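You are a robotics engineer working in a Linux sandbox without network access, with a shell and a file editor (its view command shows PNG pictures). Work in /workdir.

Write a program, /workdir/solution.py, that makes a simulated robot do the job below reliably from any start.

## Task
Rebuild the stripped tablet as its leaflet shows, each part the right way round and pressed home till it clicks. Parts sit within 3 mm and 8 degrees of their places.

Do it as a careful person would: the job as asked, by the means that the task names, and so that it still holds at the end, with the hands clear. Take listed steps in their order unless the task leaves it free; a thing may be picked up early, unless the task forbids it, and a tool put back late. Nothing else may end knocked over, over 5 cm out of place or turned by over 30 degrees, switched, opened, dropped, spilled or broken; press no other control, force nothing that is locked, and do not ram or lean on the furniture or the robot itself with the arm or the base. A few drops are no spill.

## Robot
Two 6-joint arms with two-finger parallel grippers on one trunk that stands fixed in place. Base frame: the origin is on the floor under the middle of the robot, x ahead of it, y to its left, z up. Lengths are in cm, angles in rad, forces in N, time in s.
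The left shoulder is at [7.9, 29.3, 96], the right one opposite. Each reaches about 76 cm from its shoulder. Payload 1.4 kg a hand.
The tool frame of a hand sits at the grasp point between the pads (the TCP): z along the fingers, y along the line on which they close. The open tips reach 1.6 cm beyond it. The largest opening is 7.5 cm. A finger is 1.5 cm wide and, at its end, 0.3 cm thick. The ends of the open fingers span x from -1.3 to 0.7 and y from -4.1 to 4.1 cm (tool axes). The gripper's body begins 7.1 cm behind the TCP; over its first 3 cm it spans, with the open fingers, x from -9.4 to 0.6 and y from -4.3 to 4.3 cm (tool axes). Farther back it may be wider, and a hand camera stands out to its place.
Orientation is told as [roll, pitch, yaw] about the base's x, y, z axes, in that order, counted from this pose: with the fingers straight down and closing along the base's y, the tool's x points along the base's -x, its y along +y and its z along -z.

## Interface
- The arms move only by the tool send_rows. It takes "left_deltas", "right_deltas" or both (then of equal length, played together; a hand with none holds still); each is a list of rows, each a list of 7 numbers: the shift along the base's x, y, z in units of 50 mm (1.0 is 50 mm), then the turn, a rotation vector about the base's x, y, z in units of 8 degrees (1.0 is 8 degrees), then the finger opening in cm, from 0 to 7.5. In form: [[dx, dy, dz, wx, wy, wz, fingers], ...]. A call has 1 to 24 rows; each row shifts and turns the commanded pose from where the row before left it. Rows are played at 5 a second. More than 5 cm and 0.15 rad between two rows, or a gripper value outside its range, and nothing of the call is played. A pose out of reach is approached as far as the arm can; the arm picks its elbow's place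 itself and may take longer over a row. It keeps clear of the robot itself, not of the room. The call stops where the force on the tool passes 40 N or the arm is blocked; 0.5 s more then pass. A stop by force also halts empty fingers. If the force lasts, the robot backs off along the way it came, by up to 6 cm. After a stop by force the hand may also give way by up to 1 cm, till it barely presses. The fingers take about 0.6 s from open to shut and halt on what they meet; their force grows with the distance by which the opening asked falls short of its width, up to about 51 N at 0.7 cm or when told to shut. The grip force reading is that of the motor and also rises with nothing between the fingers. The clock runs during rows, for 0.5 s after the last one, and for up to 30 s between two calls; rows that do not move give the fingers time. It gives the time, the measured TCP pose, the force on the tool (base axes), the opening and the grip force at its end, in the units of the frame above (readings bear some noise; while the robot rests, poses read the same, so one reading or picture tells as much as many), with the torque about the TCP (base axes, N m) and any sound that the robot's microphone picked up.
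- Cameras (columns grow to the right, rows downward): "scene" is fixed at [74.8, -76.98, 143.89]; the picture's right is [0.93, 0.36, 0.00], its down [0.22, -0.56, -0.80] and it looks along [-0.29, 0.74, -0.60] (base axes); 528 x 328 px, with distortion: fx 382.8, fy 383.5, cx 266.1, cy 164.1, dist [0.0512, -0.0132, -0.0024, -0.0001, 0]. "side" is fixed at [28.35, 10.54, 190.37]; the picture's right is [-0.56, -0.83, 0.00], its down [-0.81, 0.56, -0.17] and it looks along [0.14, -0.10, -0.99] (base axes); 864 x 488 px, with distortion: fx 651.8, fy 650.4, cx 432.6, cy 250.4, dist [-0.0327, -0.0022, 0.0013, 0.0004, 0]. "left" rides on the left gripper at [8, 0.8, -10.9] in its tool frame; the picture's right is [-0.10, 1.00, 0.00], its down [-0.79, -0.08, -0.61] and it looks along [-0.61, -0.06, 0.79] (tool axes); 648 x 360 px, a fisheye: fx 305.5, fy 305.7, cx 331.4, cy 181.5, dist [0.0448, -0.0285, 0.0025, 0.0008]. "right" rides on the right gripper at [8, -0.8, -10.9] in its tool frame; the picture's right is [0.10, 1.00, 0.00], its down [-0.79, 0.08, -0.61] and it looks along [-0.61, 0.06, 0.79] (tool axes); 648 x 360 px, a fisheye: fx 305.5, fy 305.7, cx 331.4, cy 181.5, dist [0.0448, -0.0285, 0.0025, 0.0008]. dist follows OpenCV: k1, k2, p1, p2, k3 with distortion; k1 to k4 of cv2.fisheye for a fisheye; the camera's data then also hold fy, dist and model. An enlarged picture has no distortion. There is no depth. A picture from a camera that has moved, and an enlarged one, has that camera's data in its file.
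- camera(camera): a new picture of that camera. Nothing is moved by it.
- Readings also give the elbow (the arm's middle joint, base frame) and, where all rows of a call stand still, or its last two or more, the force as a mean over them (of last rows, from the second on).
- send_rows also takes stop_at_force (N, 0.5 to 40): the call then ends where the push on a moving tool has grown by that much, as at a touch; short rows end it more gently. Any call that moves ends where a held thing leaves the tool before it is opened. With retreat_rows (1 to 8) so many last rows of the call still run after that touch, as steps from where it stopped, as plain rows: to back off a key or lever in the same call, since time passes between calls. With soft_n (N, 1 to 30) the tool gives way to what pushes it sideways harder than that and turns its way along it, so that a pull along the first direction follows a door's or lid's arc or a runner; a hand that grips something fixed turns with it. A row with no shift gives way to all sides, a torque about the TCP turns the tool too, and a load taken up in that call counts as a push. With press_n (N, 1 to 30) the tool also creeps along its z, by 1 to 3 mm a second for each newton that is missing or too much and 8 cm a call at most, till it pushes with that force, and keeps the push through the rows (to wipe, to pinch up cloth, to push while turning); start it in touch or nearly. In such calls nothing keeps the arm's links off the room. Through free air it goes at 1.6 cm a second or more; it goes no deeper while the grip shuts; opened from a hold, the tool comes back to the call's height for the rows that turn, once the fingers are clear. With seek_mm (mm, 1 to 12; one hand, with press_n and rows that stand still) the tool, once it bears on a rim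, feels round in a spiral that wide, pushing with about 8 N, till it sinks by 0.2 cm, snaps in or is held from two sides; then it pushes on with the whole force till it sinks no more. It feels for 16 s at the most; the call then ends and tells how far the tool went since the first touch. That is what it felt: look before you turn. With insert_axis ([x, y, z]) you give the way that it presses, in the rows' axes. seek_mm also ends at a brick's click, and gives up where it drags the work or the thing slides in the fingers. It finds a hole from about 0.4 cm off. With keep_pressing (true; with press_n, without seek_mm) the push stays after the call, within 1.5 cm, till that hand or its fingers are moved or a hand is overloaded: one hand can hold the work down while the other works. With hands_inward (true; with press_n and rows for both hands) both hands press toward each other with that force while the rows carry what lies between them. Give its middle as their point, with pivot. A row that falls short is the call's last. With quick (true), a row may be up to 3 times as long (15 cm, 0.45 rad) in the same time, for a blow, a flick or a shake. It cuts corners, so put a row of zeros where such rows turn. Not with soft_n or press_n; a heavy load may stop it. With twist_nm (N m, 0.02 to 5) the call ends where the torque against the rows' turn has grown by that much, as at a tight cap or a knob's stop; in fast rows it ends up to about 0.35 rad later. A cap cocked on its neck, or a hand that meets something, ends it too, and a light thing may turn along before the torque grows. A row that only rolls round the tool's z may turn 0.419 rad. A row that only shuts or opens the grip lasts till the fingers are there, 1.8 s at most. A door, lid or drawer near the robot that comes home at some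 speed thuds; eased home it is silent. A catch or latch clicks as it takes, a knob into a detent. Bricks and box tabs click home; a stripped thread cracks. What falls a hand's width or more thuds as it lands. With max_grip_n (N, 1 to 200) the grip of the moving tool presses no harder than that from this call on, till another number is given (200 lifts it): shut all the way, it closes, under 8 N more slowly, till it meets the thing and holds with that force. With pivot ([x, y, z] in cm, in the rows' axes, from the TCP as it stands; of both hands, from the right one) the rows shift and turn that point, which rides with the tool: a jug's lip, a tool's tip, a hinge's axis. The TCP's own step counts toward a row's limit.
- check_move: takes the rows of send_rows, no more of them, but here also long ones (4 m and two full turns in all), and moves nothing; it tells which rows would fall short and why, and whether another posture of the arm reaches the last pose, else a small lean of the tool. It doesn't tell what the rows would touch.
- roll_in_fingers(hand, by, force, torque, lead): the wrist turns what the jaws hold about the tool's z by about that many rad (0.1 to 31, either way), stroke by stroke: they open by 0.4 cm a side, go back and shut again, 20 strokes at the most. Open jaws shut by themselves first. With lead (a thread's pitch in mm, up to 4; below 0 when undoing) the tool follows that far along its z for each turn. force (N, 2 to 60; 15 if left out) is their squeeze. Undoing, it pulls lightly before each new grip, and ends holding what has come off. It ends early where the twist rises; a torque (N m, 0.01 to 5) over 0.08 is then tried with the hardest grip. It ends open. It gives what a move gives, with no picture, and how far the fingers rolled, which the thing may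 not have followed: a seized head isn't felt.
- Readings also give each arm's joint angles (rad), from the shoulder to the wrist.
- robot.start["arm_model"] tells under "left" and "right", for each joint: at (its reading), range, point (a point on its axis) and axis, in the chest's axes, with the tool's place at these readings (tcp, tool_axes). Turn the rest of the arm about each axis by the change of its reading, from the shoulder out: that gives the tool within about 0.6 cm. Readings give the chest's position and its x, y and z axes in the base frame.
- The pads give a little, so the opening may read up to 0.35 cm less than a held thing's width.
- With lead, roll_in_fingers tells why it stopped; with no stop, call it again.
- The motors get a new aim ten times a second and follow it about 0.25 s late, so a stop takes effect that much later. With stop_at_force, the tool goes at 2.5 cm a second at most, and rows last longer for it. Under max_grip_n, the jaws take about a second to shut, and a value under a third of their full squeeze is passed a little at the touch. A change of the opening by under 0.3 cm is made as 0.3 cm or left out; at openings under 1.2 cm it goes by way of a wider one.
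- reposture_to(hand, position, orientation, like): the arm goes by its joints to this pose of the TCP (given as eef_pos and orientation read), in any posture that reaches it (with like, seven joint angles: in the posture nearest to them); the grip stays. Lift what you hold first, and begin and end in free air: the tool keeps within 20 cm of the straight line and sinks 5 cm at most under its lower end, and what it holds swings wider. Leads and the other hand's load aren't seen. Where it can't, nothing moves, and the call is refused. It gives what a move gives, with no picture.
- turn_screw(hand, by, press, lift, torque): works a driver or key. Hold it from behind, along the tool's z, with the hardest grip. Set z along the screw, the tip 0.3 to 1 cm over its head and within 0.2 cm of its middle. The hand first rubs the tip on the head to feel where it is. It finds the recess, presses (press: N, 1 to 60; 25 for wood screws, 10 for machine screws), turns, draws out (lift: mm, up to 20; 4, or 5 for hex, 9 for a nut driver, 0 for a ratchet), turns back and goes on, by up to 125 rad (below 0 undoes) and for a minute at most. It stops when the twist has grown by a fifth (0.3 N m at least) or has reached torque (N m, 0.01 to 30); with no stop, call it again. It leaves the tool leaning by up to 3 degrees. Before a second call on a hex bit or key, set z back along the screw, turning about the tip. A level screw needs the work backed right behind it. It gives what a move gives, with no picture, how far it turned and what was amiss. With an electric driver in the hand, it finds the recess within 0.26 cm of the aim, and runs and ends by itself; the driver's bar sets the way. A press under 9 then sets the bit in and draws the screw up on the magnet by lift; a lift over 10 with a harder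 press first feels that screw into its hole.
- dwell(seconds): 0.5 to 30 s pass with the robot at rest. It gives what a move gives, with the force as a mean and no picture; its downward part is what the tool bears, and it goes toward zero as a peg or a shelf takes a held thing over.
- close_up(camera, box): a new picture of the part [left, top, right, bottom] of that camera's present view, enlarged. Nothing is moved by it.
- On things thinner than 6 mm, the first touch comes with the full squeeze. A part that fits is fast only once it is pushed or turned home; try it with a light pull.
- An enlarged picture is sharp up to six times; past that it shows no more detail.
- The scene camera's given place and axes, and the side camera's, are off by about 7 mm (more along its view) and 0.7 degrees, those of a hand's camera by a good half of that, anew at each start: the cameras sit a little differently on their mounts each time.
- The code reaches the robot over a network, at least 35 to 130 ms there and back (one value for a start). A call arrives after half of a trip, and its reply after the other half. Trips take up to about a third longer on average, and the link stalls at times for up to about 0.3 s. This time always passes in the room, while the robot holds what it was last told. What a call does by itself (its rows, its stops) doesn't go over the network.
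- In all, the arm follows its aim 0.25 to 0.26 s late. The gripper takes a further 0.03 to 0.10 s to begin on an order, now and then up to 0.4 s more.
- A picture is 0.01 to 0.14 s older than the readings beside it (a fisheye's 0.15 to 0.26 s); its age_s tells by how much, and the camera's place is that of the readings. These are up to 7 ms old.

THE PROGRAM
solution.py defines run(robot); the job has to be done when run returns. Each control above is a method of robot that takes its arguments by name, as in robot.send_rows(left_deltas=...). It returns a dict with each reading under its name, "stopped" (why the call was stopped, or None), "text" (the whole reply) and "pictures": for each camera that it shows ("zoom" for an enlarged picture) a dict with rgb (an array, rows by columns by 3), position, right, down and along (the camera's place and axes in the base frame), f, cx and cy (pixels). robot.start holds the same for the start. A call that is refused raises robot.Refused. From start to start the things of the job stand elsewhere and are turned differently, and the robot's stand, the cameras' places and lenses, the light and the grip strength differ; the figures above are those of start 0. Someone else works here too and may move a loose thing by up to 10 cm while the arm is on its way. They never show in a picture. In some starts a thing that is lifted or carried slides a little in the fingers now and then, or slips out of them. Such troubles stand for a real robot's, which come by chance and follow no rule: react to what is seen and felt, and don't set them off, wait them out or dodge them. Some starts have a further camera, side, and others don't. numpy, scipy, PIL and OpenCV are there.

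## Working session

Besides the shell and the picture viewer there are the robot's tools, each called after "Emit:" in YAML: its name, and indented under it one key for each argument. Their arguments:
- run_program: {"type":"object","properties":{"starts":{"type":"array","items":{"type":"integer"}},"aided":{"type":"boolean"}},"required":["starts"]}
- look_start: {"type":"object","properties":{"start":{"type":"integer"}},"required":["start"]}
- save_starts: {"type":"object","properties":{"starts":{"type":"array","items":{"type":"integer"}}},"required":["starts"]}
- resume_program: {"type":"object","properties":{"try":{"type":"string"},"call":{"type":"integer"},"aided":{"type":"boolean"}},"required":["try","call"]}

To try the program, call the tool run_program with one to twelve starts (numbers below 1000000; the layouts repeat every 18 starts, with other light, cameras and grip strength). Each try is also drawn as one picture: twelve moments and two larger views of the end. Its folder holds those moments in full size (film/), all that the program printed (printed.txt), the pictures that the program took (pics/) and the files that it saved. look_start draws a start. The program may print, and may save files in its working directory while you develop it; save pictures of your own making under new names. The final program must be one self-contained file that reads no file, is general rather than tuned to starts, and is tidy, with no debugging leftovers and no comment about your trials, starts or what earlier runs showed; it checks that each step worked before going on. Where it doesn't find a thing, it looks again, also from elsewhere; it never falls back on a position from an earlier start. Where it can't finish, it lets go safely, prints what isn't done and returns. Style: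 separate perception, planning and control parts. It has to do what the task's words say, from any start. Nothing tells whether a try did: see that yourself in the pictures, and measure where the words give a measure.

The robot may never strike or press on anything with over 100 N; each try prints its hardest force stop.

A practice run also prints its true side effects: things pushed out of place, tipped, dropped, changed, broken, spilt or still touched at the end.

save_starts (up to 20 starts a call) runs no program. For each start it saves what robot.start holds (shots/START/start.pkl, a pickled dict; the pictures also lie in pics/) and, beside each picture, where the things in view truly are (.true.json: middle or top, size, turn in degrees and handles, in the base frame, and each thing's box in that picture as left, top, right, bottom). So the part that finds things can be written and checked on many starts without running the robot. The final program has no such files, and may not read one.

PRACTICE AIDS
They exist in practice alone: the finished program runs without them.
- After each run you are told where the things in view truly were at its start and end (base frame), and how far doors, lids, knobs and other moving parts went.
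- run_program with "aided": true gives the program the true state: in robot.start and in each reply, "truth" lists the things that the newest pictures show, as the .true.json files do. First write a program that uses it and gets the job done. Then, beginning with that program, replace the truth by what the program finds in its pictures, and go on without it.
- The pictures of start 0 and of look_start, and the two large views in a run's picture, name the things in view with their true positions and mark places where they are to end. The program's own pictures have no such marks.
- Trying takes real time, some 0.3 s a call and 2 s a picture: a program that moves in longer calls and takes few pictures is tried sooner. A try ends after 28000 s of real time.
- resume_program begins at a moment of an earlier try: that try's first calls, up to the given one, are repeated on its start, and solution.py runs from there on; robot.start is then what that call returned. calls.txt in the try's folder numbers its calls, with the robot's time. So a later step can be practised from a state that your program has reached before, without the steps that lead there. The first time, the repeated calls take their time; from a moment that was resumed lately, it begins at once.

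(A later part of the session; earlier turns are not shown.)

```bash
cd /workdir && cat src/20_vision.py
```

```text
# ============================================================================
# Perception
# ============================================================================
# Bodies are (model, pose) pairs. Everything here works in the camera's frame
# unless a camera pose is passed along.

class Picture:
    """A picture with its lens. `hidden` marks pixels that the fingers cover."""

    def __init__(self, data):
        self.rgb = np.asarray(data["rgb"]).astype(np.float32)
        self.shape = self.rgb.shape[:2]
        self.f = np.array([data["f"], data.get("fy", data["f"])], float)
        self.c = np.array([data["cx"], data["cy"]], float)
        self.lens = data.get("model")
        self.dist = np.array(data["dist"], float) if self.lens else None
        axes = np.c_[data["right"], data["down"], data["along"]]
        self.told = pose(data["position"], Rotation.from_matrix(axes).as_matrix())
        self.hidden = np.zeros(self.shape, bool)
        self.outlines_only, self._levels = False, {}

    def stencil(self, colour):
        """A copy that shows only where the picture has the hue of a reddish colour."""
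        seen, wanted = (np.log((rgb[..., :1] + 30) / (rgb[..., 1:] + 30)) for rgb in (self.rgb, np.array(colour)))
        share = np.clip(((seen / wanted).min(2) - 0.3) / 0.45, 0, 1)
        twin = copy.copy(self)
        twin.rgb, twin.outlines_only, twin._levels = np.dstack([60 * share] * 3).astype(np.float32), True, {}
        return twin

    def project(self, points):
        points = np.asarray(points, float)
        xy = points[..., :2] / np.maximum(points[..., 2:], 0.5)
        r2 = (xy ** 2).sum(-1, keepdims=True)
        if self.lens == "fisheye":
            r = np.sqrt(r2) + 1e-9
            a = np.arctan(r)
            xy = xy * a * np.polyval(np.r_[self.dist[3::-1], 1], np.minimum(a, 1.25) ** 2) / r
        elif self.lens:
            k1, k2, p1, p2, k3 = self.dist
            r2, x, y = np.minimum(r2, 1.5), xy[..., :1], xy[..., 1:]
            xy = xy * np.polyval([k3, k2, k1, 1], r2) + np.concatenate(
                [2 * p1 * x * y + p2 * (r2 + 2 * x * x), p1 * (r2 + 2 * y * y) + 2 * p2 * x * y], -1)
        return xy * self.f + self.c

    def shows(self, uv, margin=0):
        """Which pixels lie in the picture and clear of the fingers."""
        h, w = self.shape
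        u, v = uv[..., 0], uv[..., 1]
        inside = (u >= margin) & (v >= margin) & (u < w - 1 - margin) & (v < h - 1 - margin)
        return inside & ~self.hidden[np.clip(v, 0, h - 1).astype(int), np.clip(u, 0, w - 1).astype(int)]

    def blurred(self, scale):
        if scale not in self._levels:
            self._levels[scale] = cv2.GaussianBlur(self.rgb, (0, 0), 0.8 * scale)
        return self._levels[scale]

    def pattern(self):
        """The pixels at which the colour changes sharply."""
        fine = self.blurred(1)
        change = np.linalg.norm(cv2.morphologyEx(fine, cv2.MORPH_GRADIENT, np.ones((3, 3))), axis=2)
        return change > 4 * np.median(change) + 0.03 * np.linalg.norm(fine, axis=2)


def sample(image, uv, interpolation=cv2.INTER_LINEAR):
    """The image's values at an array of pixel places."""
    grid = uv.reshape(len(uv), -1, 2).astype(np.float32)
    out = cv2.remap(image, grid, None, interpolation, borderMode=cv2.BORDER_REPLICATE)
    return out.reshape(uv.shape[:-1] + image.shape[2:])


def facing(model, T):
    """A body as the camera sees it: from below it shows its bare underside."""
    return (model, T) if inv(T)[2, 3] > 0.2 else (model.underside, T @ pose(rot=turn((0, np.pi, 0))))


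def render(picture, bodies, project=None, shape=None):
    """Paint bodies from the lowest up, by default as the picture would show them. Returns colours
    and, per pixel, the number of the face that shows: 2 * block for a top, one more for a side."""
    project, shape = project or picture.project, shape or picture.shape
    bodies = [facing(*body) for body in bodies]
    colours = np.empty(shape + (3,), np.float32)
    colours[:] = MAT
    faces = np.full(shape, -1, np.float32)
    firsts = np.cumsum([0] + [len(model.blocks) for model, _ in bodies])

    def paint(uv, colour, light, face):
        outline = np.round(np.clip(uv, -4000, 4000) * 16).astype(np.int32)
        cv2.fillConvexPoly(colours, outline, [light * value for value in colour], shift=4)
        cv2.fillConvexPoly(faces, outline, float(face), shift=4)

    up = min(bodies, key=lambda body: body[0].level)[1][:3, 2]
    for k in np.argsort([up @ T[:3, 3] + model.level for model, T in bodies], kind="stable"):
        model, T = bodies[k]
        shade = 0.45 * (picture.told[2, :3] @ T[:3, 2]) ** 2
        for index, b in enumerate(model.blocks, firsts[k]):
            n = len(b.outline)
            points = apply(T, np.c_[np.r_[b.outline, b.foot], np.repeat([b.z1, b.z0], n)])
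            if points[:, 2].max() < 1:
                continue
            uv = project(points)
            if (uv.max(0) < 0).any() or (uv.min(0) > shape[::-1]).any():
                continue
            if b.z1 > b.z0:
                paint(cv2.convexHull(uv.astype(np.float32))[:, 0], b.colour, 1 - shade, 2 * index + 1)
            paint(uv[:n], b.colour, 0.55 + shade, 2 * index)
    return colours, faces


def edge_points(model, T):
    """A body's edges as rows of point, tangent, face and whether it is shiny,
    with the two upright edges that bound a part as the camera sees it."""
    rows = np.c_[model.points, model.tangents, 2 * model.owner + model.lower, model.shiny]
    if model.level == 0:
        index = int(np.argmax([np.ptp(b.outline, axis=0).prod() * (b.z1 - b.z0) for b in model.blocks]))
        b, eye = model.blocks[index], complex(*inv(T)[:2, 3])
        bearings = np.angle(1 - b.outline @ (1, 1j) / eye)
        rows = np.vstack([rows] + [(*b.outline[corner], z, 0, 0, way, 2 * index + 1, b.shiny)
                                   for corner, way in ((bearings.argmin(), 1), (bearings.argmax(), -1))
                                   for z in np.arange(b.z0 + 0.08, b.z1 - 0.05, 0.08)])
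    return np.c_[apply(T, rows[:, :3]), rows[:, 3:6] @ T[:3, :3].T, rows[:, 6:]]


Edges = namedtuple("Edges", "points normals places strength")
Fit = namedtuple("Fit", "pose score count covariance evidence")


def find_edges(picture, group, context, scale, reach):
    """Where the picture shows the edges that the group's bodies should make.

    For each visible edge point, up to three places along its normal (as
    normal . pixel) at which the colour changes in the expected way."""
    shape = tuple(int(np.ceil(n / scale)) for n in picture.shape)
    colours, faces = render(picture, group + context * (not picture.outlines_only), lambda p: picture.project(p) / scale, shape)
    parts, first = [], 0
    for model, T in (facing(*body) for body in group):
        per_point = 0.1 * picture.f[0] / max(np.linalg.norm(T[:3, 3]), 8.0)
        rows = edge_points(model, T)[::max(1, int(round(3.5 * scale / per_point)))]
        rows[:, 6] += 2 * first
        parts.append(rows)
        first += len(model.blocks)
    rows = np.vstack(parts)
    uv = picture.project(rows[:, :3])
    keep = (rows[:, 2] > 2) & picture.shows(uv, 2 * scale)
    rows, uv = rows[keep], uv[keep]
    if len(rows) < 4:
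        return None
    along = unit(picture.project(rows[:, :3] + 0.01 * rows[:, 3:6]) - uv)
    normals = np.c_[-along[:, 1], along[:, 0]]
    probe = uv[:, None] / scale + normals[:, None] * np.array([-1.2, 1.9])[:, None]
    face, colour = sample(faces, probe, cv2.INTER_NEAREST), sample(colours, probe, cv2.INTER_NEAREST)
    change = colour[:, 1] - colour[:, 0]
    contrast = np.linalg.norm(change, axis=1)
    any_sign = (face[:, 1] < 0) | (rows[:, 7] > 0)
    own = (face[:, 0] == rows[:, 6]) | (face[:, 0] == rows[:, 6] + 1) & (rows[:, 6] % 2 == 0)
    keep = own & (face[:, 1] != face[:, 0]) & (any_sign | (contrast > 38))
    if picture.outlines_only:
        keep &= face[:, 1] < 0
        any_sign[:], change[:] = False, -1
    keep &= picture.shows(uv + 3 * scale * normals) & picture.shows(uv - 3 * scale * normals)
    if keep.sum() < 4:
        return None
    rows, uv, along, normals, change, any_sign = (a[keep] for a in (rows, uv, along, normals, change, any_sign))

    offsets = np.arange(-reach - 2, reach + 3) * scale
    grid = (uv[:, None, None] + normals[:, None, None] * offsets[:, None, None]
            + along[:, None, None] * (np.array([-1.3, 0, 1.3]) * scale)[:, None])
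    profile = sample(picture.blurred(scale), grid).mean(2)
    slope = profile[:, 2:] - profile[:, :-2]
    size = np.linalg.norm(slope, axis=2)
    agree = (slope * unit(change)[:, None]).sum(2)
    response = np.where(any_sign[:, None], size, np.maximum(agree, 0))
    left, mid, right = response[:, :-2], response[:, 1:-1], response[:, 2:]
    peak = (mid > left) & (mid >= right) & (mid > 9) & (mid > 0.55 * size[:, 1:-1])
    peak &= mid > 0.25 * mid.max(1, keepdims=True)
    shift = 0.5 * (left - right) / np.minimum(left - 2 * mid + right, -1e-6)
    best = np.argsort(-mid * peak, axis=1)[:, :3]
    places = np.take_along_axis(offsets[2:-2] + shift * scale, best, 1) + (uv * normals).sum(1)[:, None]
    strength = np.take_along_axis(np.minimum(mid / 30, 1) * peak, best, 1)
    return Edges(rows[:, :3], normals, places, strength)


def fit(picture, group, pivot, sigma, context=(), slack=0.3, start=None, riders=()):
    """Move a rigid group of bodies till its edges lie on the picture's.

    The group's poses are given relative to the frame `pivot`, whose expected
    pose in the camera's frame is known to `sigma` (three shifts and three
    turns in that frame). `slack` is how far off the first guess may look, in
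    cm. `context` stays put and `riders` move along; both may hide edges. The
    result holds the fitted pivot, the share of edges that matched, their number,
    the remaining uncertainty, and how many more distinct edges matched than missed."""
    T = pivot if start is None else start
    prior = np.diag(1 / np.square(sigma))
    pixels = slack * picture.f[0] / np.linalg.norm((T @ group[0][1])[:3, 3])
    scales = [s for s in (8, 4, 2) if pixels > 3 * s]
    stages = [(s, 7, 4.0) for s in scales] + [(1, 7, 3.0), (1, 4, 1.2)]
    for scale, reach, width in stages:
        edges = find_edges(picture, [(m, T @ P) for m, P in group],
                           [*context, *((m, T @ P) for m, P in riders)], scale, reach)
        if edges is None:
            return Fit(T, 0.0, 0, np.diag(np.square(sigma)), 0)
        local = apply(inv(T), edges.points)
        for tolerance in np.geomspace(width, 0.9, 6) * scale:
            points = apply(T, local)
            uv = picture.project(points)
            gaps = edges.places - (uv * edges.normals).sum(1)[:, None]
            weights = edges.strength / (1 + (gaps / tolerance) ** 2) ** 2
            choice = weights.argmax(1)[:, None]
            gap, weight = np.take_along_axis(gaps, choice, 1)[:, 0], np.take_along_axis(weights, choice, 1)[:, 0]
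            pull = np.stack([((picture.project(points + 0.01 * axis) - uv) * edges.normals).sum(1) / 0.01
                             for axis in T[:3, :3].T], 1)
            J = np.c_[pull, np.cross(local, pull)]
            weight = weight / (1.5 * scale) ** 2
            information = J.T @ (J * weight[:, None]) + prior
            T = T @ step(np.linalg.solve(information, J.T @ (weight * gap) - prior @ unstep(inv(pivot) @ T)))
    hit = ((np.abs(gaps) < 1.5) & (edges.strength > 0)).any(1)
    weakest = eigh(*(n.T @ n + 2 * np.eye(2) for n in (edges.normals[hit], edges.normals)))[0][0]
    score = min(hit.mean(), 0.45 + weakest)     # edges of one direction alone prove little
    evidence = len(np.unique(uv[hit] // 5, axis=0)) * (2 - 1 / max(score, 0.55))
    return Fit(T, score, int(hit.sum()), np.linalg.inv(information), evidence)


def edge_field(rgb, floor):
    """Colour gradients of about unit length, with hue weighed above brightness."""
    log = np.log(cv2.GaussianBlur(rgb, (0, 0), 1.0) + 25)
    channels = cv2.transform(log, np.array([[0.33, 0.34, 0.33], [1.4, -1.4, 0], [0.6, 0.6, -1.2]]))
    gx, gy = (cv2.Sobel(channels, cv2.CV_32F, dx, 1 - dx, scale=1 / 8) for dx in (1, 0))
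    size = np.sqrt((gx ** 2 + gy ** 2).sum(2, keepdims=True) + floor ** 2)
    return gx / size, gy / size


def unsigned(gx, gy):
    """An edge field's directions with their angles doubled, so that either contrast counts alike."""
    return np.dstack([(gx ** 2 - gy ** 2).sum(2), 2 * (gx * gy).sum(2)])


def search(picture, camera, group, centre, reach, yaws, density, count=3, on_mat=True, ignore=False):
    """Likely poses of a level group within `reach` of `centre` (its frame's place in the
    base frame), best first, as (score, pose). `ignore` marks pixels that don't count."""
    radius = max(model.radius + np.linalg.norm(P[:2, 3]) for model, P in group) + 3 / density
    model, P = group[0]
    plane = centre[2] + P[2, 3] + model.blocks[0].z1
    eye, view = camera[:3, 3], inv(camera)
    half, span = int(radius * density) + 1, int(reach * density) + 1
    axis = np.arange(-half - span, half + span + 1) / density
    ground = np.stack(np.broadcast_arrays(centre[0] + axis[:, None], centre[1] + axis, plane), -1)
    points = apply(view, ground)
    uv = picture.project(points)
    seen = picture.shows(uv) & (points[..., 2] > 2)
    if not seen.any():
        return []
    shrink = picture.f[0] / np.median(np.linalg.norm(points[seen], axis=1)) / density
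    top = sample(picture.blurred(max(1, int(0.5 * shrink))), uv)
    seen = cv2.erode(seen.astype(np.float32), np.ones((5, 5)))
    seen *= 1 - 0.8 * sample(np.zeros(picture.shape, np.float32) + ignore, uv)
    field = edge_field(top, 0.025)
    field = [g * seen[..., None] for g in (*field, unsigned(*field))]

    def onto_plane(points):
        rays = points @ camera[:3, :3].T
        spot = eye[:2] + rays[:, :2] * (plane - eye[2]) / np.minimum(rays[:, 2:], -0.1)
        return ((spot - centre[:2]) * density + half)[:, ::-1] * 2 + 0.5

    found, size = [], 2 * half + 1
    for yaw in yaws:
        T = view @ flat(*centre, yaw)
        colours, faces = render(picture, [(m, T @ P) for m, P in group], onto_plane, (2 * size, 2 * size))
        template = edge_field(cv2.resize(colours, (size, size), interpolation=cv2.INTER_AREA), 0.04)
        if not on_mat:      # on unknown ground the outline may have any contrast
            inside = cv2.resize((faces >= 0).astype(np.float32), (size, size), interpolation=cv2.INTER_AREA)
            outline = unsigned(*edge_field(np.dstack([60 + 120 * inside] * 3), 0.08))
            template = [g * cv2.erode(inside, np.ones((5, 5)))[..., None] for g in template] + [outline]
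        energy = sum((g ** 2).sum(2) for g in template)
        match = sum(cv2.matchTemplate(a, b, cv2.TM_CCORR) for a, b in zip(field, template))
        match /= cv2.matchTemplate(seen, energy, cv2.TM_CCORR) + 0.25 * energy.sum()
        for _ in range(min(count, 4)):
            i, j = np.unravel_index(match.argmax(), match.shape)
            found.append((1.25 * match[i, j], flat(centre[0] + (i - span) / density,
                                                   centre[1] + (j - span) / density, centre[2], yaw)))
            cv2.circle(match, (int(j), int(i)), int(0.4 * half) + 1, -1.0, -1)
    found.sort(key=lambda item: -item[0])
    distinct = []
    for score, T in found:
        if all(apart(T, U) > 0.4 * radius or abs(wrap(yaw_of(T) - yaw_of(U))) > 0.6 for _, U in distinct):
            distinct.append((score, T))
        if len(distinct) == count:
            break
    return distinct


def outlines(picture, bodies):
    """The pixels on and next to the edges of some bodies."""
    faces, kernel = render(picture, bodies)[1], np.ones((7, 7))
    return cv2.dilate(faces, kernel) != cv2.erode(faces, kernel)


def likeness(picture, model, T):
    """How well the colours on a body's upturned faces match the picture's, from 0 to 1."""
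    model, T = facing(model, T)
    colours, faces = render(picture, [(model, T)])
    faces[picture.hidden] = -1
    sides = (0, 1) if abs(picture.told[2, :3] @ T[:3, 2]) < 0.8 else (0,)
    ratios, areas = [], []
    matt = {b.colour for b in model.blocks if b.z1 > b.z0 or not b.shiny}
    for colour, side in itertools.product(sorted(matt), sides):
        where = np.isin(faces, [2 * k + side for k, b in enumerate(model.blocks) if b.colour == colour])
        if where.sum() >= 12:
            ratios.append(np.log((np.median(picture.rgb[where], 0) + 30) / (colours[where][0] + 30)))
            areas.append(where.sum())
    if not ratios:
        return 0.0
    ratios, weights = np.array(ratios), np.power(areas, 0.25)
    light = ratios.mean(1)
    tint = np.linalg.norm(ratios - light[:, None], axis=1)
    light -= np.clip(np.average(light, weights=weights), -0.35, 0.35)
    return float(np.exp(-np.average((tint / 0.3) ** 2 + (light / 0.5) ** 2, weights=weights)))


def clutter(picture, model, T):
    """The share of a body's bare faces, its underside and flanks, on which the picture shows a pattern.
    For the heat sink's top it is the other way round: that should show its fins."""
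    shown, T = facing(model, T)
    faces, kernel = render(picture, [(shown, T)])[1], np.ones((7, 7))
    inner = (faces >= 0) & (cv2.dilate(faces, kernel) == cv2.erode(faces, kernel)) & ~picture.hidden
    if shown is MODELS["heat sink"]:
        return max(0, 0.25 - 3 * (picture.pattern & inner).sum() / (inner.sum() + 30))
    bare = inner & ((faces % 2 == 1) | (shown is not model))
    return (picture.pattern & bare).sum() / (inner.sum() + 30)


# The hand's frame has the tool's axes and lies midway between the fingertips,
# at the corner that faces the camera. FINGER holds one finger's corners in it.
HAND = pose((0.5, 0, 1.6))
FINGER_END = 0.95       # width of a finger's flat end
FINGER_ROUNDING = 0.11  # how far that end lies beyond the outline that the camera sees
FINGER = np.array([(x, y, z) for z, near, far, thick in ((0.05, 0.06, -1.0, 0.33), (-8.7, 0.3, -9.9, 2.5))
                   for x in (near, far) for y in (-0.04, thick)])
PALM = np.array(list(itertools.product((0.3, -10.0), (-6.5, 6.5), (-8.5, -12.0))))


def hide_hand(picture, mount, width):
    """Mark what the fingers and the palm cover, for a camera at `mount` in the hand."""
    mask = np.zeros(picture.shape, np.uint8)
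    for corners in ((FINGER + (0, width / 2, 0)) * (1, side, 1) for side in (-1, 1)):
        paint_hull(mask, picture, apply(inv(mount), corners))
    paint_hull(mask, picture, apply(inv(mount), PALM))
    picture.hidden = cv2.dilate(mask, np.ones((5, 5))) > 0


def paint_hull(mask, picture, corners):
    share = np.linspace(0, 1, 5)[:, None, None, None]
    points = (share * corners[:, None] + (1 - share) * corners).reshape(-1, 3)
    uv = np.clip(picture.project(points), -3000, 3000).astype(np.int32)
    cv2.fillConvexPoly(mask, cv2.convexHull(uv), 1)


def find_fingertips(pictures, mount, width):
    """The camera's true place in the hand, from pictures of the open fingers over
    different ground: only the fingers are dark in all of them. None if they don't show."""
    picture = pictures[0]
    bright = cv2.GaussianBlur(np.max([p.rgb[..., 1] for p in pictures], 0), (0, 0), 0.7)
    rays = []
    for side in (-1, 1):
        tip = picture.project(apply(inv(mount), (0, side * width / 2, 0)))
        for reach, up in ((90, 1), (40, 4)):
            corner = tip.round().astype(int) - reach
            patch = cv2.getRectSubPix(bright, (2 * reach + 1,) * 2, (corner + reach).tolist())
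            patch = cv2.resize(patch, None, fx=up, fy=up, interpolation=cv2.INTER_CUBIC)
            low, high = np.percentile(patch, (2, 60))
            _, labels = cv2.connectedComponents((patch < (low + high) / 2).astype(np.uint8))
            if high < 1.5 * low or not labels[-1].any():
                return None
            finger = labels == np.bincount(labels[-1][labels[-1] > 0]).argmax()
            top = np.flatnonzero(finger.any(1))[0]
            rows = np.arange(top + 7 * up, top + 21 * up)
            if top == 0 or rows[-1] >= len(finger):
                return None
            inner = [np.flatnonzero(finger[row])[0 if side > 0 else -1] - 0.5 * side for row in rows]
            tip = np.array([np.polyval(np.polyfit(rows, inner, 1), top) + 0.5, top]) / up - 0.5 + corner
        rays.append(mount[:3, :3] @ np.r_[(tip - picture.c) / picture.f, 1])
    depths = np.linalg.lstsq(np.c_[-rays[0], rays[1]], (0, width, 0), rcond=None)[0]
    place = -(depths[0] * rays[0] + depths[1] * rays[1]) / 2 - (0, 0, FINGER_ROUNDING)
    skew = np.linalg.norm(depths[1] * rays[1] - depths[0] * rays[0] - (0, width, 0))
    return pose(place, mount[:3, :3]) if np.linalg.norm(place - mount[:3, 3]) < 2.5 and skew < 0.15 else None


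class Anchor:
    """The frame of something that mostly stays put: a first guess of its pose, and
    how far off that may be, which grows whenever the thing may have been pushed."""

    SIGMA = np.array((1.5, 1.5, 0.1, 0.001, 0.001, 0.05))

    def __init__(self, guess):
        self.pose, self.variance = guess, 1.0

    def jolt(self, distance):
        self.variance += (distance / self.SIGMA[0]) ** 2


class Belief:
    """How far a hand truly lies from where its motors read it.

    A Gaussian process over the sightings of anchors: steady offsets of the joints,
    the hand and the base, a part that changes with posture, a part that drifts
    from look to look, and the error of each anchor's own guess."""

    JOINT, HAND, BASE = (0.01, 0.01, 0.015, 0.02, 0.02, 0.04), (0.4,) * 3 + (0.04,) * 3, (0.3,) * 3 + (0.005,) * 3
    POSTURE, DRIFT = np.repeat([0.3, 0.008], 3), np.repeat([0.08, 0.004], 3)
    MEMORY = 60

    def __init__(self, chain):
        self.chain, self.sightings, self.looks = chain, [], 0

    def _describe(self, q, anchor):
        hand = self.chain.forward(q) @ HAND
        steady = np.hstack([self.chain.jacobian(q) * self.JOINT,
                            np.kron(np.eye(2), hand[:3, :3]) * self.HAND, np.diag(self.BASE)])
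        own = np.eye(6)
        own[:3, 3:] = np.cross(np.eye(3), hand[:3, 3] - anchor.pose[:3, 3]).T
        return q, self.looks, anchor, anchor.variance, steady, own * anchor.SIGMA

    def _kernel(self, these, those):
        q, t, anchor, variance, steady, own = zip(*these)
        q2, t2, anchor2, variance2, steady2, own2 = zip(*those)
        distance = np.linalg.norm(np.array(q)[:, None] - np.array(q2), axis=2)
        later = np.abs(np.subtract.outer(t, t2))
        same = np.array([[a is b for b in anchor2] for a in anchor]) * np.minimum.outer(variance, variance2)
        return (np.vstack(steady) @ np.vstack(steady2).T
                + np.kron(same, np.ones((6, 6))) * (np.vstack(own) @ np.vstack(own2).T)
                + np.kron(np.exp(-distance ** 2 / 0.5), np.diag(self.POSTURE ** 2))
                + np.kron(np.exp(-later / 3 - distance / 0.4), np.diag(self.DRIFT ** 2)))

    def note(self, q, anchor, hand, covariance):
        """At the joint angles q the hand was seen at `hand`, taking the anchor's guess as true."""
        self.looks += 1
        read = self.chain.forward(q) @ HAND
        error = np.r_[hand[:3, 3] - read[:3, 3], rotvec(hand[:3, :3] @ read[:3, :3].T)]
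        if len(self.sightings) >= self.MEMORY:
            angles = np.array([s[0][0] for s in self.sightings])
            gaps = np.linalg.norm(angles[:, None] - angles, axis=2) + np.tril(np.full((len(angles),) * 2, 9.0))
            del self.sightings[gaps[:-10].min(1).argmin()]
        self.sightings.append((self._describe(q, anchor), error, covariance))
        inputs, errors, noises = zip(*self.sightings)
        self.precision = np.linalg.inv(self._kernel(inputs, inputs) + block_diag(*noises))
        self.weights = self.precision @ np.concatenate(errors)

    def knows(self, anchor):
        return any(inputs[2] is anchor for inputs, _, _ in self.sightings)

    def error(self, q, anchor):
        if not self.sightings:
            return np.zeros(6)
        return self._kernel([self._describe(q, anchor)], [s[0] for s in self.sightings]) @ self.weights

    def doubt(self, q, anchor):
        """The standard deviation that is left in the error."""
        this = [self._describe(q, anchor)]
        covariance = self._kernel(this, this)
        if self.sightings:
            cross = self._kernel(this, [s[0] for s in self.sightings])
            covariance -= cross @ self.precision @ cross.T
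        return np.sqrt(np.abs(np.diag(covariance)) + self.DRIFT ** 2)

    def hand(self, q, anchor):
        error, read = self.error(q, anchor), self.chain.forward(q) @ HAND
        return pose(read[:3, 3] + error[:3], turn(error[3:]) @ read[:3, :3])

    def tool(self, hand, anchor, rounds=3, q=None):
        """The tool pose that the motors read when the hand is at a pose, or that they
        would read if the error stayed as it is at the angles q."""
        tool = hand @ inv(HAND)
        for _ in range(rounds if q is None else 1):
            error = self.error(self.chain.inverse(tool)[0] if q is None else q, anchor)
            tool = pose(hand[:3, 3] - error[:3], turn(-error[3:]) @ hand[:3, :3]) @ inv(HAND)
        return tool

    def joints(self, hand, anchor):
        return self.chain.solve(self.tool(hand, anchor))
```

```bash
cd /workdir && cat src/25_scene.py
```

```text
def spread(model):
    """The search's pixels per cm and step of yaw that suit a model's size."""
    density = np.clip(12 / np.sqrt(model.radius), 2.0, 12.0)
    return density, 2.2 / (model.radius * density)


def misfit(model, A, B):
    """How far a model's corners lie from each other at two poses, along B's x or y at the most."""
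    return np.abs(apply(inv(B) @ A, model.corners) - model.corners)[:, :2].max()


def alike(kind, T, reference):
    """Of the poses in which a part looks as at T, the one that is turned least from a reference."""
    period = SYMMETRY.get(kind, 2 * np.pi)
    return T @ flat(0, 0, 0, period * np.round(yaw_of(inv(T) @ reference) / period))


def telling(picture, kind):
    """What a part is fitted to. The heat sink's fins would match one another, so only its outline counts."""
    return picture.stencil(COPPER) if kind == "heat sink" else picture


def attitudes(kind):
    """The ways, other than upright, in which a fallen part may come to lie, as turns about its middle."""
    model, turns = MODELS[kind], [(0, np.pi, 0)]
    for angle in np.arange(0, SYMMETRY.get(kind, 2 * np.pi) - 0.001, np.pi / 2):
        axis = np.array([np.cos(angle), np.sin(angle), 0])
        if np.abs(axis[1::-1]) @ model.size[:2] < 3.7:
            turns += [axis * np.radians(degrees) for degrees in (45, 90, 140)]
    return [pose(rot=turn(spin)) @ pose(-model.middle) for spin in turns]


class Thing:
    """A model at a pose in an anchor's frame; while a hand holds it, in that hand's frame."""

    def __init__(self, kind, anchor, local=np.eye(4), firm=True):
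        self.kind, self.model = kind, MODELS[kind]
        self.anchor, self.local, self.holder = anchor, local, None
        self.grasped = None     # its pose in the hand when it was taken, or after it last slid
        self.width = None       # the fingers' opening when it was taken
        self.firm = firm        # it lies level at a known height
        self.fixed = False      # it has clicked home
        self.lost = False       # it has to be looked for, starting where it was
        self.shifts = 0         # how often it has been moved to make it easier to take

    @property
    def pose(self):
        return (self.holder.hand(self.anchor) if self.holder else self.anchor.pose) @ self.local

    @property
    def riding(self):
        """Whether it lies firmly on the shell or the tray that carries its anchor."""
        return self.firm and not self.holder and self.local[2, 3] > -0.1

    @property
    def toppled(self):
        return tilt_of(self.pose) > 0.6

    @property
    def top(self):
        return apply(self.pose, self.model.skin)[:, 2].max()

    def rest(self, anchor, T, firm):
        self.anchor, self.local, self.holder = anchor, inv(anchor.pose) @ T, None
        self.firm, self.lost = firm, False


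class Scene:
    """Everything found so far, kept up to date from the hands' pictures."""

    def __init__(self):
        self.things, self.bases = [], {}
        self.mat = None         # the shell's pose as it was found

    def add(self, *arguments):
        self.things.append(Thing(*arguments))
        return self.things[-1]

    def add_base(self, name, T):
        """The shell, or a tray with the parts that belong on its pedestals."""
        self.bases[name] = self.add(name, Anchor(T))
        if name == "shell":
            self.mat = T
        for kind, x, y in TRAYS.get(name, []):
            if kind != "battery":
                self.add(kind, self.bases[name].anchor, flat(x, y, PEDESTAL))

    def move_anchor(self, anchor, T, doubt):
        """The shell or a tray has been moved with what rides on it; what lies beside it stays."""
        T = levelled(T, anchor.pose[2, 3])
        for thing in self.things:
            if thing.anchor is anchor and not thing.riding and not thing.holder:
                thing.local = inv(T) @ thing.pose
        anchor.pose = T
        anchor.jolt(doubt)

    def first(self, kind):
        return next(thing for thing in self.things if thing.kind == kind)

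    def nearest_anchor(self, T):
        def distance(base):
            return np.linalg.norm(np.maximum(np.abs((inv(base.pose) @ T)[:2, 3]) - base.model.size[:2] / 2, 0))
        return min(self.bases.values(), key=distance).anchor

    def lying(self, skip=()):
        return [t for t in self.things if not t.holder and not t.lost and t not in skip]

    def off_mat(self, points, margin=0):
        return (np.abs(apply(inv(self.mat), points)[:, :2] - MAT_MIDDLE) - margin > MAT_HALF).any(1)

    def ground(self, points, skip=(), overhead=True):
        """The height of whatever is topmost at each point, with or without what juts out overhead."""
        heights = MAT_TOP - MAT_THICKNESS * self.off_mat(points)
        for thing in self.lying(skip):
            T = thing.pose
            if np.linalg.norm(points[:, :2] - T[:2, 3], axis=1).min() < thing.model.radius + 0.5:
                local = apply(inv(T), points)
                tops = points[:, 2] + thing.model.height(local) - local[:, 2]
                heights = np.maximum(heights, tops * (overhead | (local[:, 2] > -0.25) | (thing.model.level < 0)))
        return heights

    def under(self, model, T, skip=(), margin=0.0):
        """The ground's heights over a model's footprint, widened by a margin."""
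        x, y = (np.linspace(-half, half, int(half / 0.2) + 3) for half in model.size[:2] / 2 + margin)
        return self.ground(apply(T, np.stack(np.broadcast_arrays(x[:, None], y, 0), -1).reshape(-1, 3)), skip)

    def ceiling(self, points, margin):
        """The top of the tallest thing that comes within a margin of each point, as seen from above."""
        heights = np.full(len(points), MAT_TOP)
        for thing in self.lying():
            frame = inv(levelled(thing.pose))
            outline, local = apply(frame @ thing.pose, thing.model.skin)[:, :2], apply(frame, points)[:, :2]
            near = ((local > outline.min(0) - margin) & (local < outline.max(0) + margin)).all(1)
            heights[near] = np.maximum(heights[near], thing.top)
        return heights

    def clearance(self, thing, T):
        """How high over the ground a thing would be at a pose. What only touches its flanks doesn't count."""
        points = apply(T, thing.model.skin)
        inward = (apply(T, thing.model.middle) - points) * (1, 1, 0)
        drawn = points + inward * np.minimum(1, 0.2 / (np.linalg.norm(inward, axis=1, keepdims=True) + 1e-9))
        return (points[:, 2] - self.ground(drawn, [thing], False)).min()

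    def unrest(self, thing, T):
        """How far a thing's middle would sink if it tipped a little from a pose."""
        middle = pose(apply(T, thing.model.middle))
        tips = [middle @ pose(rot=turn(angle * np.array([np.cos(way), np.sin(way), 0]))) @ inv(middle) @ T
                for angle in (0.25, 0.6) for way in yaw_of(T) + np.arange(4) * np.pi / 2]
        return max(0, max(self.clearance(thing, U) for U in tips) - self.clearance(thing, T))

    def settle(self, thing, T, camera, span):
        """A pose moved along a camera's line of sight, by up to `span` in height, till the thing touches the ground."""
        rises = np.arange(-span, span, 0.1)
        gaps = np.array([self.clearance(thing, at_height(T, camera, T[2, 3] + rise)) for rise in rises])
        best = np.argmin(np.maximum(np.abs(gaps), 0.05) + 0.03 * np.abs(rises))
        return at_height(T, camera, T[2, 3] + rises[best] - np.clip(gaps[best], -0.1, 0.1))

    def balanced(self, thing, T):
        """Whether the ground bears a level thing on all sides of its middle."""
        reach = 0.12 * thing.model.size[:2]
        under = self.ground(apply(T, np.c_[rounded(0, 0, *2 * reach), np.zeros(4)]), [thing])
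        return under.min() > T[2, 3] - 0.04

    # -- looking

    def bodies(self, arm, camera, skip):
        """The known things but those to skip, in the camera's frame."""
        return [(t.model, inv(arm.mount) @ t.local if t.holder is arm else inv(camera) @ t.pose)
                for t in self.things if not t.lost and t not in skip]

    def sight(self, arm, picture, anchor, skip, reach):
        """Where a picture shows the hand to be, as (pose, covariance), by the things that ride
        on an anchor. They are searched for within `reach` if need be. None if they don't show."""
        members = [t for t in self.lying(skip) if t.anchor is anchor and t.riding]
        if not members:
            return None
        believed, doubt = arm.hand(anchor), arm.belief.doubt(arm.q, anchor)
        camera, pivot = believed @ arm.mount, flat(*believed[:3, 3])
        group = [(t.model, inv(pivot) @ t.pose) for t in members]
        held = [t for t in self.things if t.holder is arm]
        context = [(t.model, inv(arm.mount) @ t.local) for t in held]
        riders = [(m, inv(pivot) @ camera @ T) for m, T in self.bodies(arm, camera, members + held)]

        def match(guess, sigma, slack, start=None):
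            return fit(picture, group, guess, sigma, context, slack, start, riders)

        def guesses():
            yield inv(camera) @ pivot
            yaws = yaw_of(anchor.pose) + np.linspace(-0.32, 0.32, 9)
            for rise in (0, 1.2, -1.2, 2.4, -2.4)[:(reach > 0) * (5 if doubt[2] > 0.4 else 1)]:
                centre = anchor.pose[:3, 3] + (0, 0, rise)
                for _, T in search(picture, camera, [(t.model, t.local) for t in members], centre, reach, yaws, 3, count=2):
                    yield inv(camera) @ T @ inv(anchor.pose) @ pivot

        best = match(inv(camera) @ pivot, 2 * doubt, 0.1 if doubt[:3].max() < 0.15 else 0.5)
        if best.score < 0.8 and doubt[:3].max() < 0.15:
            best = max(best, match(inv(camera) @ pivot, 2 * doubt, 0.5), key=lambda r: r.score)
        if best.score < 0.75 and (best.count > 200 * best.score or doubt[0] > 0.8):
            loose = np.maximum(3 * doubt, (2, 2, 0.3, 0.015, 0.015, 0.1))
            for guess in guesses():
                result = match(guess, loose, 0.3, match(guess, loose, 1.4).pose)
                if result.score > max(0.55, best.score + 0.08) and result.count > max(250, best.count):
                    best = result
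                if best.score > 0.62:
                    break
        TRACE("sight", arm, picture, [(m, best.pose @ P) for m, P in group], context + [(m, best.pose @ P) for m, P in riders], best)  # DEV
        if best.score < 0.55 or best.count < 100 or best.score * best.count < 95:
            return None
        return pivot @ inv(best.pose) @ inv(arm.mount), 4 * best.covariance + np.diag(np.repeat([0.005, 0.0005], 3) ** 2)

    def measure(self, arm, picture, thing, expected, sigma, slack):
        """Fit a thing that is expected at a pose in its anchor's frame, or in the hand that
        holds it. The result's pose is in that same frame."""
        camera = arm.camera(thing.anchor)
        frame = inv(arm.mount) if thing.holder is arm else inv(camera) @ thing.anchor.pose
        context = self.bodies(arm, camera, [thing])
        pivot = expected if thing.holder else levelled(expected)
        result = fit(telling(picture, thing.kind), [(thing.model, inv(pivot) @ expected)], frame @ pivot, sigma, context, slack)
        T = result.pose @ inv(pivot) @ expected
        TRACE("measure " + thing.kind, arm, picture, [(thing.model, T)], context, result)  # DEV
        quality = result.score * min(1.0, result.count / 25, 4 * likeness(picture, thing.model, T))
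        return result._replace(pose=alike(thing.kind, inv(frame) @ T, expected), score=quality)

    def track(self, arm, picture, thing, grounded):
        """Fit a lying thing near where it was. `grounded` tells that the picture also shows where
        the ground is. Returns the fit's quality, its pose in the anchor's frame and whether it is firm."""
        def attempt(local, firm, height, tilt, reaches=((0.35, 0.1), (1.2, 0.3))):
            best = None
            for slack, spin in reaches:
                result = self.measure(arm, picture, thing, local, (slack, slack, height, tilt, tilt, spin), slack)
                best = result if best is None or result.score > best.score else best
                if best.score > 0.7:
                    break
            return best.score, levelled(best.pose, local[2, 3]) if firm else best.pose, firm

        if grounded and thing.firm:
            return attempt(thing.local, True, 0.03, 0.006)
        score, local, _ = attempt(thing.local, False, 0.3, 0.06)
        if not grounded or thing.kind == "cover":
            return score, local, thing.firm
        frame, camera = thing.anchor.pose, arm.camera(thing.anchor)
        resting = inv(frame) @ self.settle(thing, frame @ local, camera, 0.8)
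        options = [(0, (score, local, False)), (0.06, attempt(resting, False, 0.05, 0.06, [(0.2, 0.1)]))]
        if tilt_of(local) < 0.3:
            T = self.settle(thing, frame @ levelled(local), camera, 0.8)
            if self.balanced(thing, T):
                options.append((0.1, attempt(inv(frame) @ T, True, 0.03, 0.006, [(0.3, 0.1)])))
        return max(options, key=lambda option: option[0] + option[1][0])[1]

    def hunt(self, picture, camera, thing, centre, reach, toppled=True):
        """Where a lost thing may be within reach of a place, the likeliest first, as (quality, pose).
        If it doesn't show upright, it is looked for in the ways in which it may have toppled."""
        model, period = thing.model, SYMMETRY.get(thing.kind, 2 * np.pi)
        density, stride = spread(model)
        known = outlines(picture, [(t.model, inv(camera) @ t.pose) for t in self.lying()])
        shapes = telling(picture, thing.kind)

        def roughs(attitude, period, count):
            yaws = np.linspace(0, period, int(period / stride) + 1, endpoint=False)
            middle = np.r_[centre[:2], MAT_TOP + 0.8]
            return [(score, T @ attitude) for score, T in
                    search(picture, camera, [(model, attitude)], middle, reach, yaws, density, count, False, known)]

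        def judge(rough, tilt, flips):
            guess = inv(camera) @ self.settle(thing, rough, camera, 1.6)
            about = pose(apply(guess, model.middle), camera[:3, :3].T)
            fits = [(fit(shapes, [(model, P)], about, (1, 1, 0.2, tilt, tilt, 0.2), slack=2 / density), P)
                    for P in (inv(about) @ guess @ flat(0, 0, 0, flip) for flip in flips)]
            result, P = max(fits, key=lambda item: item[0].evidence)
            seen = result.pose @ P
            uv = picture.project(apply(seen, model.points[~model.lower])).astype(int)
            shown = picture.shows(uv)
            novelty = 1 - known[tuple(uv[shown].T[::-1])].sum() / len(uv)
            T = camera @ seen
            quality = result.score ** (1 + (facing(model, seen)[0] is not model)) * likeness(picture, model, seen) ** 0.3
            quality *= 1 - min(0.5, 2 * clutter(picture, model, seen))
            quality *= np.prod(np.minimum(1, (result.count / 40, 0.55 + novelty, 1.5 * shown.mean())))
            TRACE("hunt %s q=%.2f" % (thing.kind, quality), None, picture, [(model, seen)], [], result) if quality > 0.2 else 0  # DEV
            if any(apart(t.pose, T) < max(1.2, 0.6 * model.radius) and t.kind == thing.kind for t in self.lying()) or self.off_mat(T[None, :3, 3], 7):
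                quality = 0.0
            weight = result.evidence ** 0.3 * (1 + 0.1 * (T[:3, 2] @ thing.pose[:3, 2] > 0.85))
            if toppled and quality > 0.4:
                weight *= 1 - min(0.25, self.unrest(thing, self.settle(thing, T, camera, 0.5)))
            return quality, weight, alike(thing.kind, T, thing.pose)

        flips = (0, np.pi)[:1 + (period > 4)]
        found = [judge(T, 0.07, flips) for _, T in roughs(pose(-model.middle), period, 8)]
        if toppled and thing.kind != "cover" and all(quality < 0.8 for quality, _, _ in found):
            others = [item for attitude in attitudes(thing.kind) for item in roughs(attitude, 2 * np.pi, 3)]
            found += [judge(T, 0.2, flips) for _, T in sorted(others, key=lambda item: -item[0])[:16]]
        found.sort(key=lambda item: -item[0] * item[1])
        return [(quality, T) for quality, _, T in found if quality > 0.4]
```

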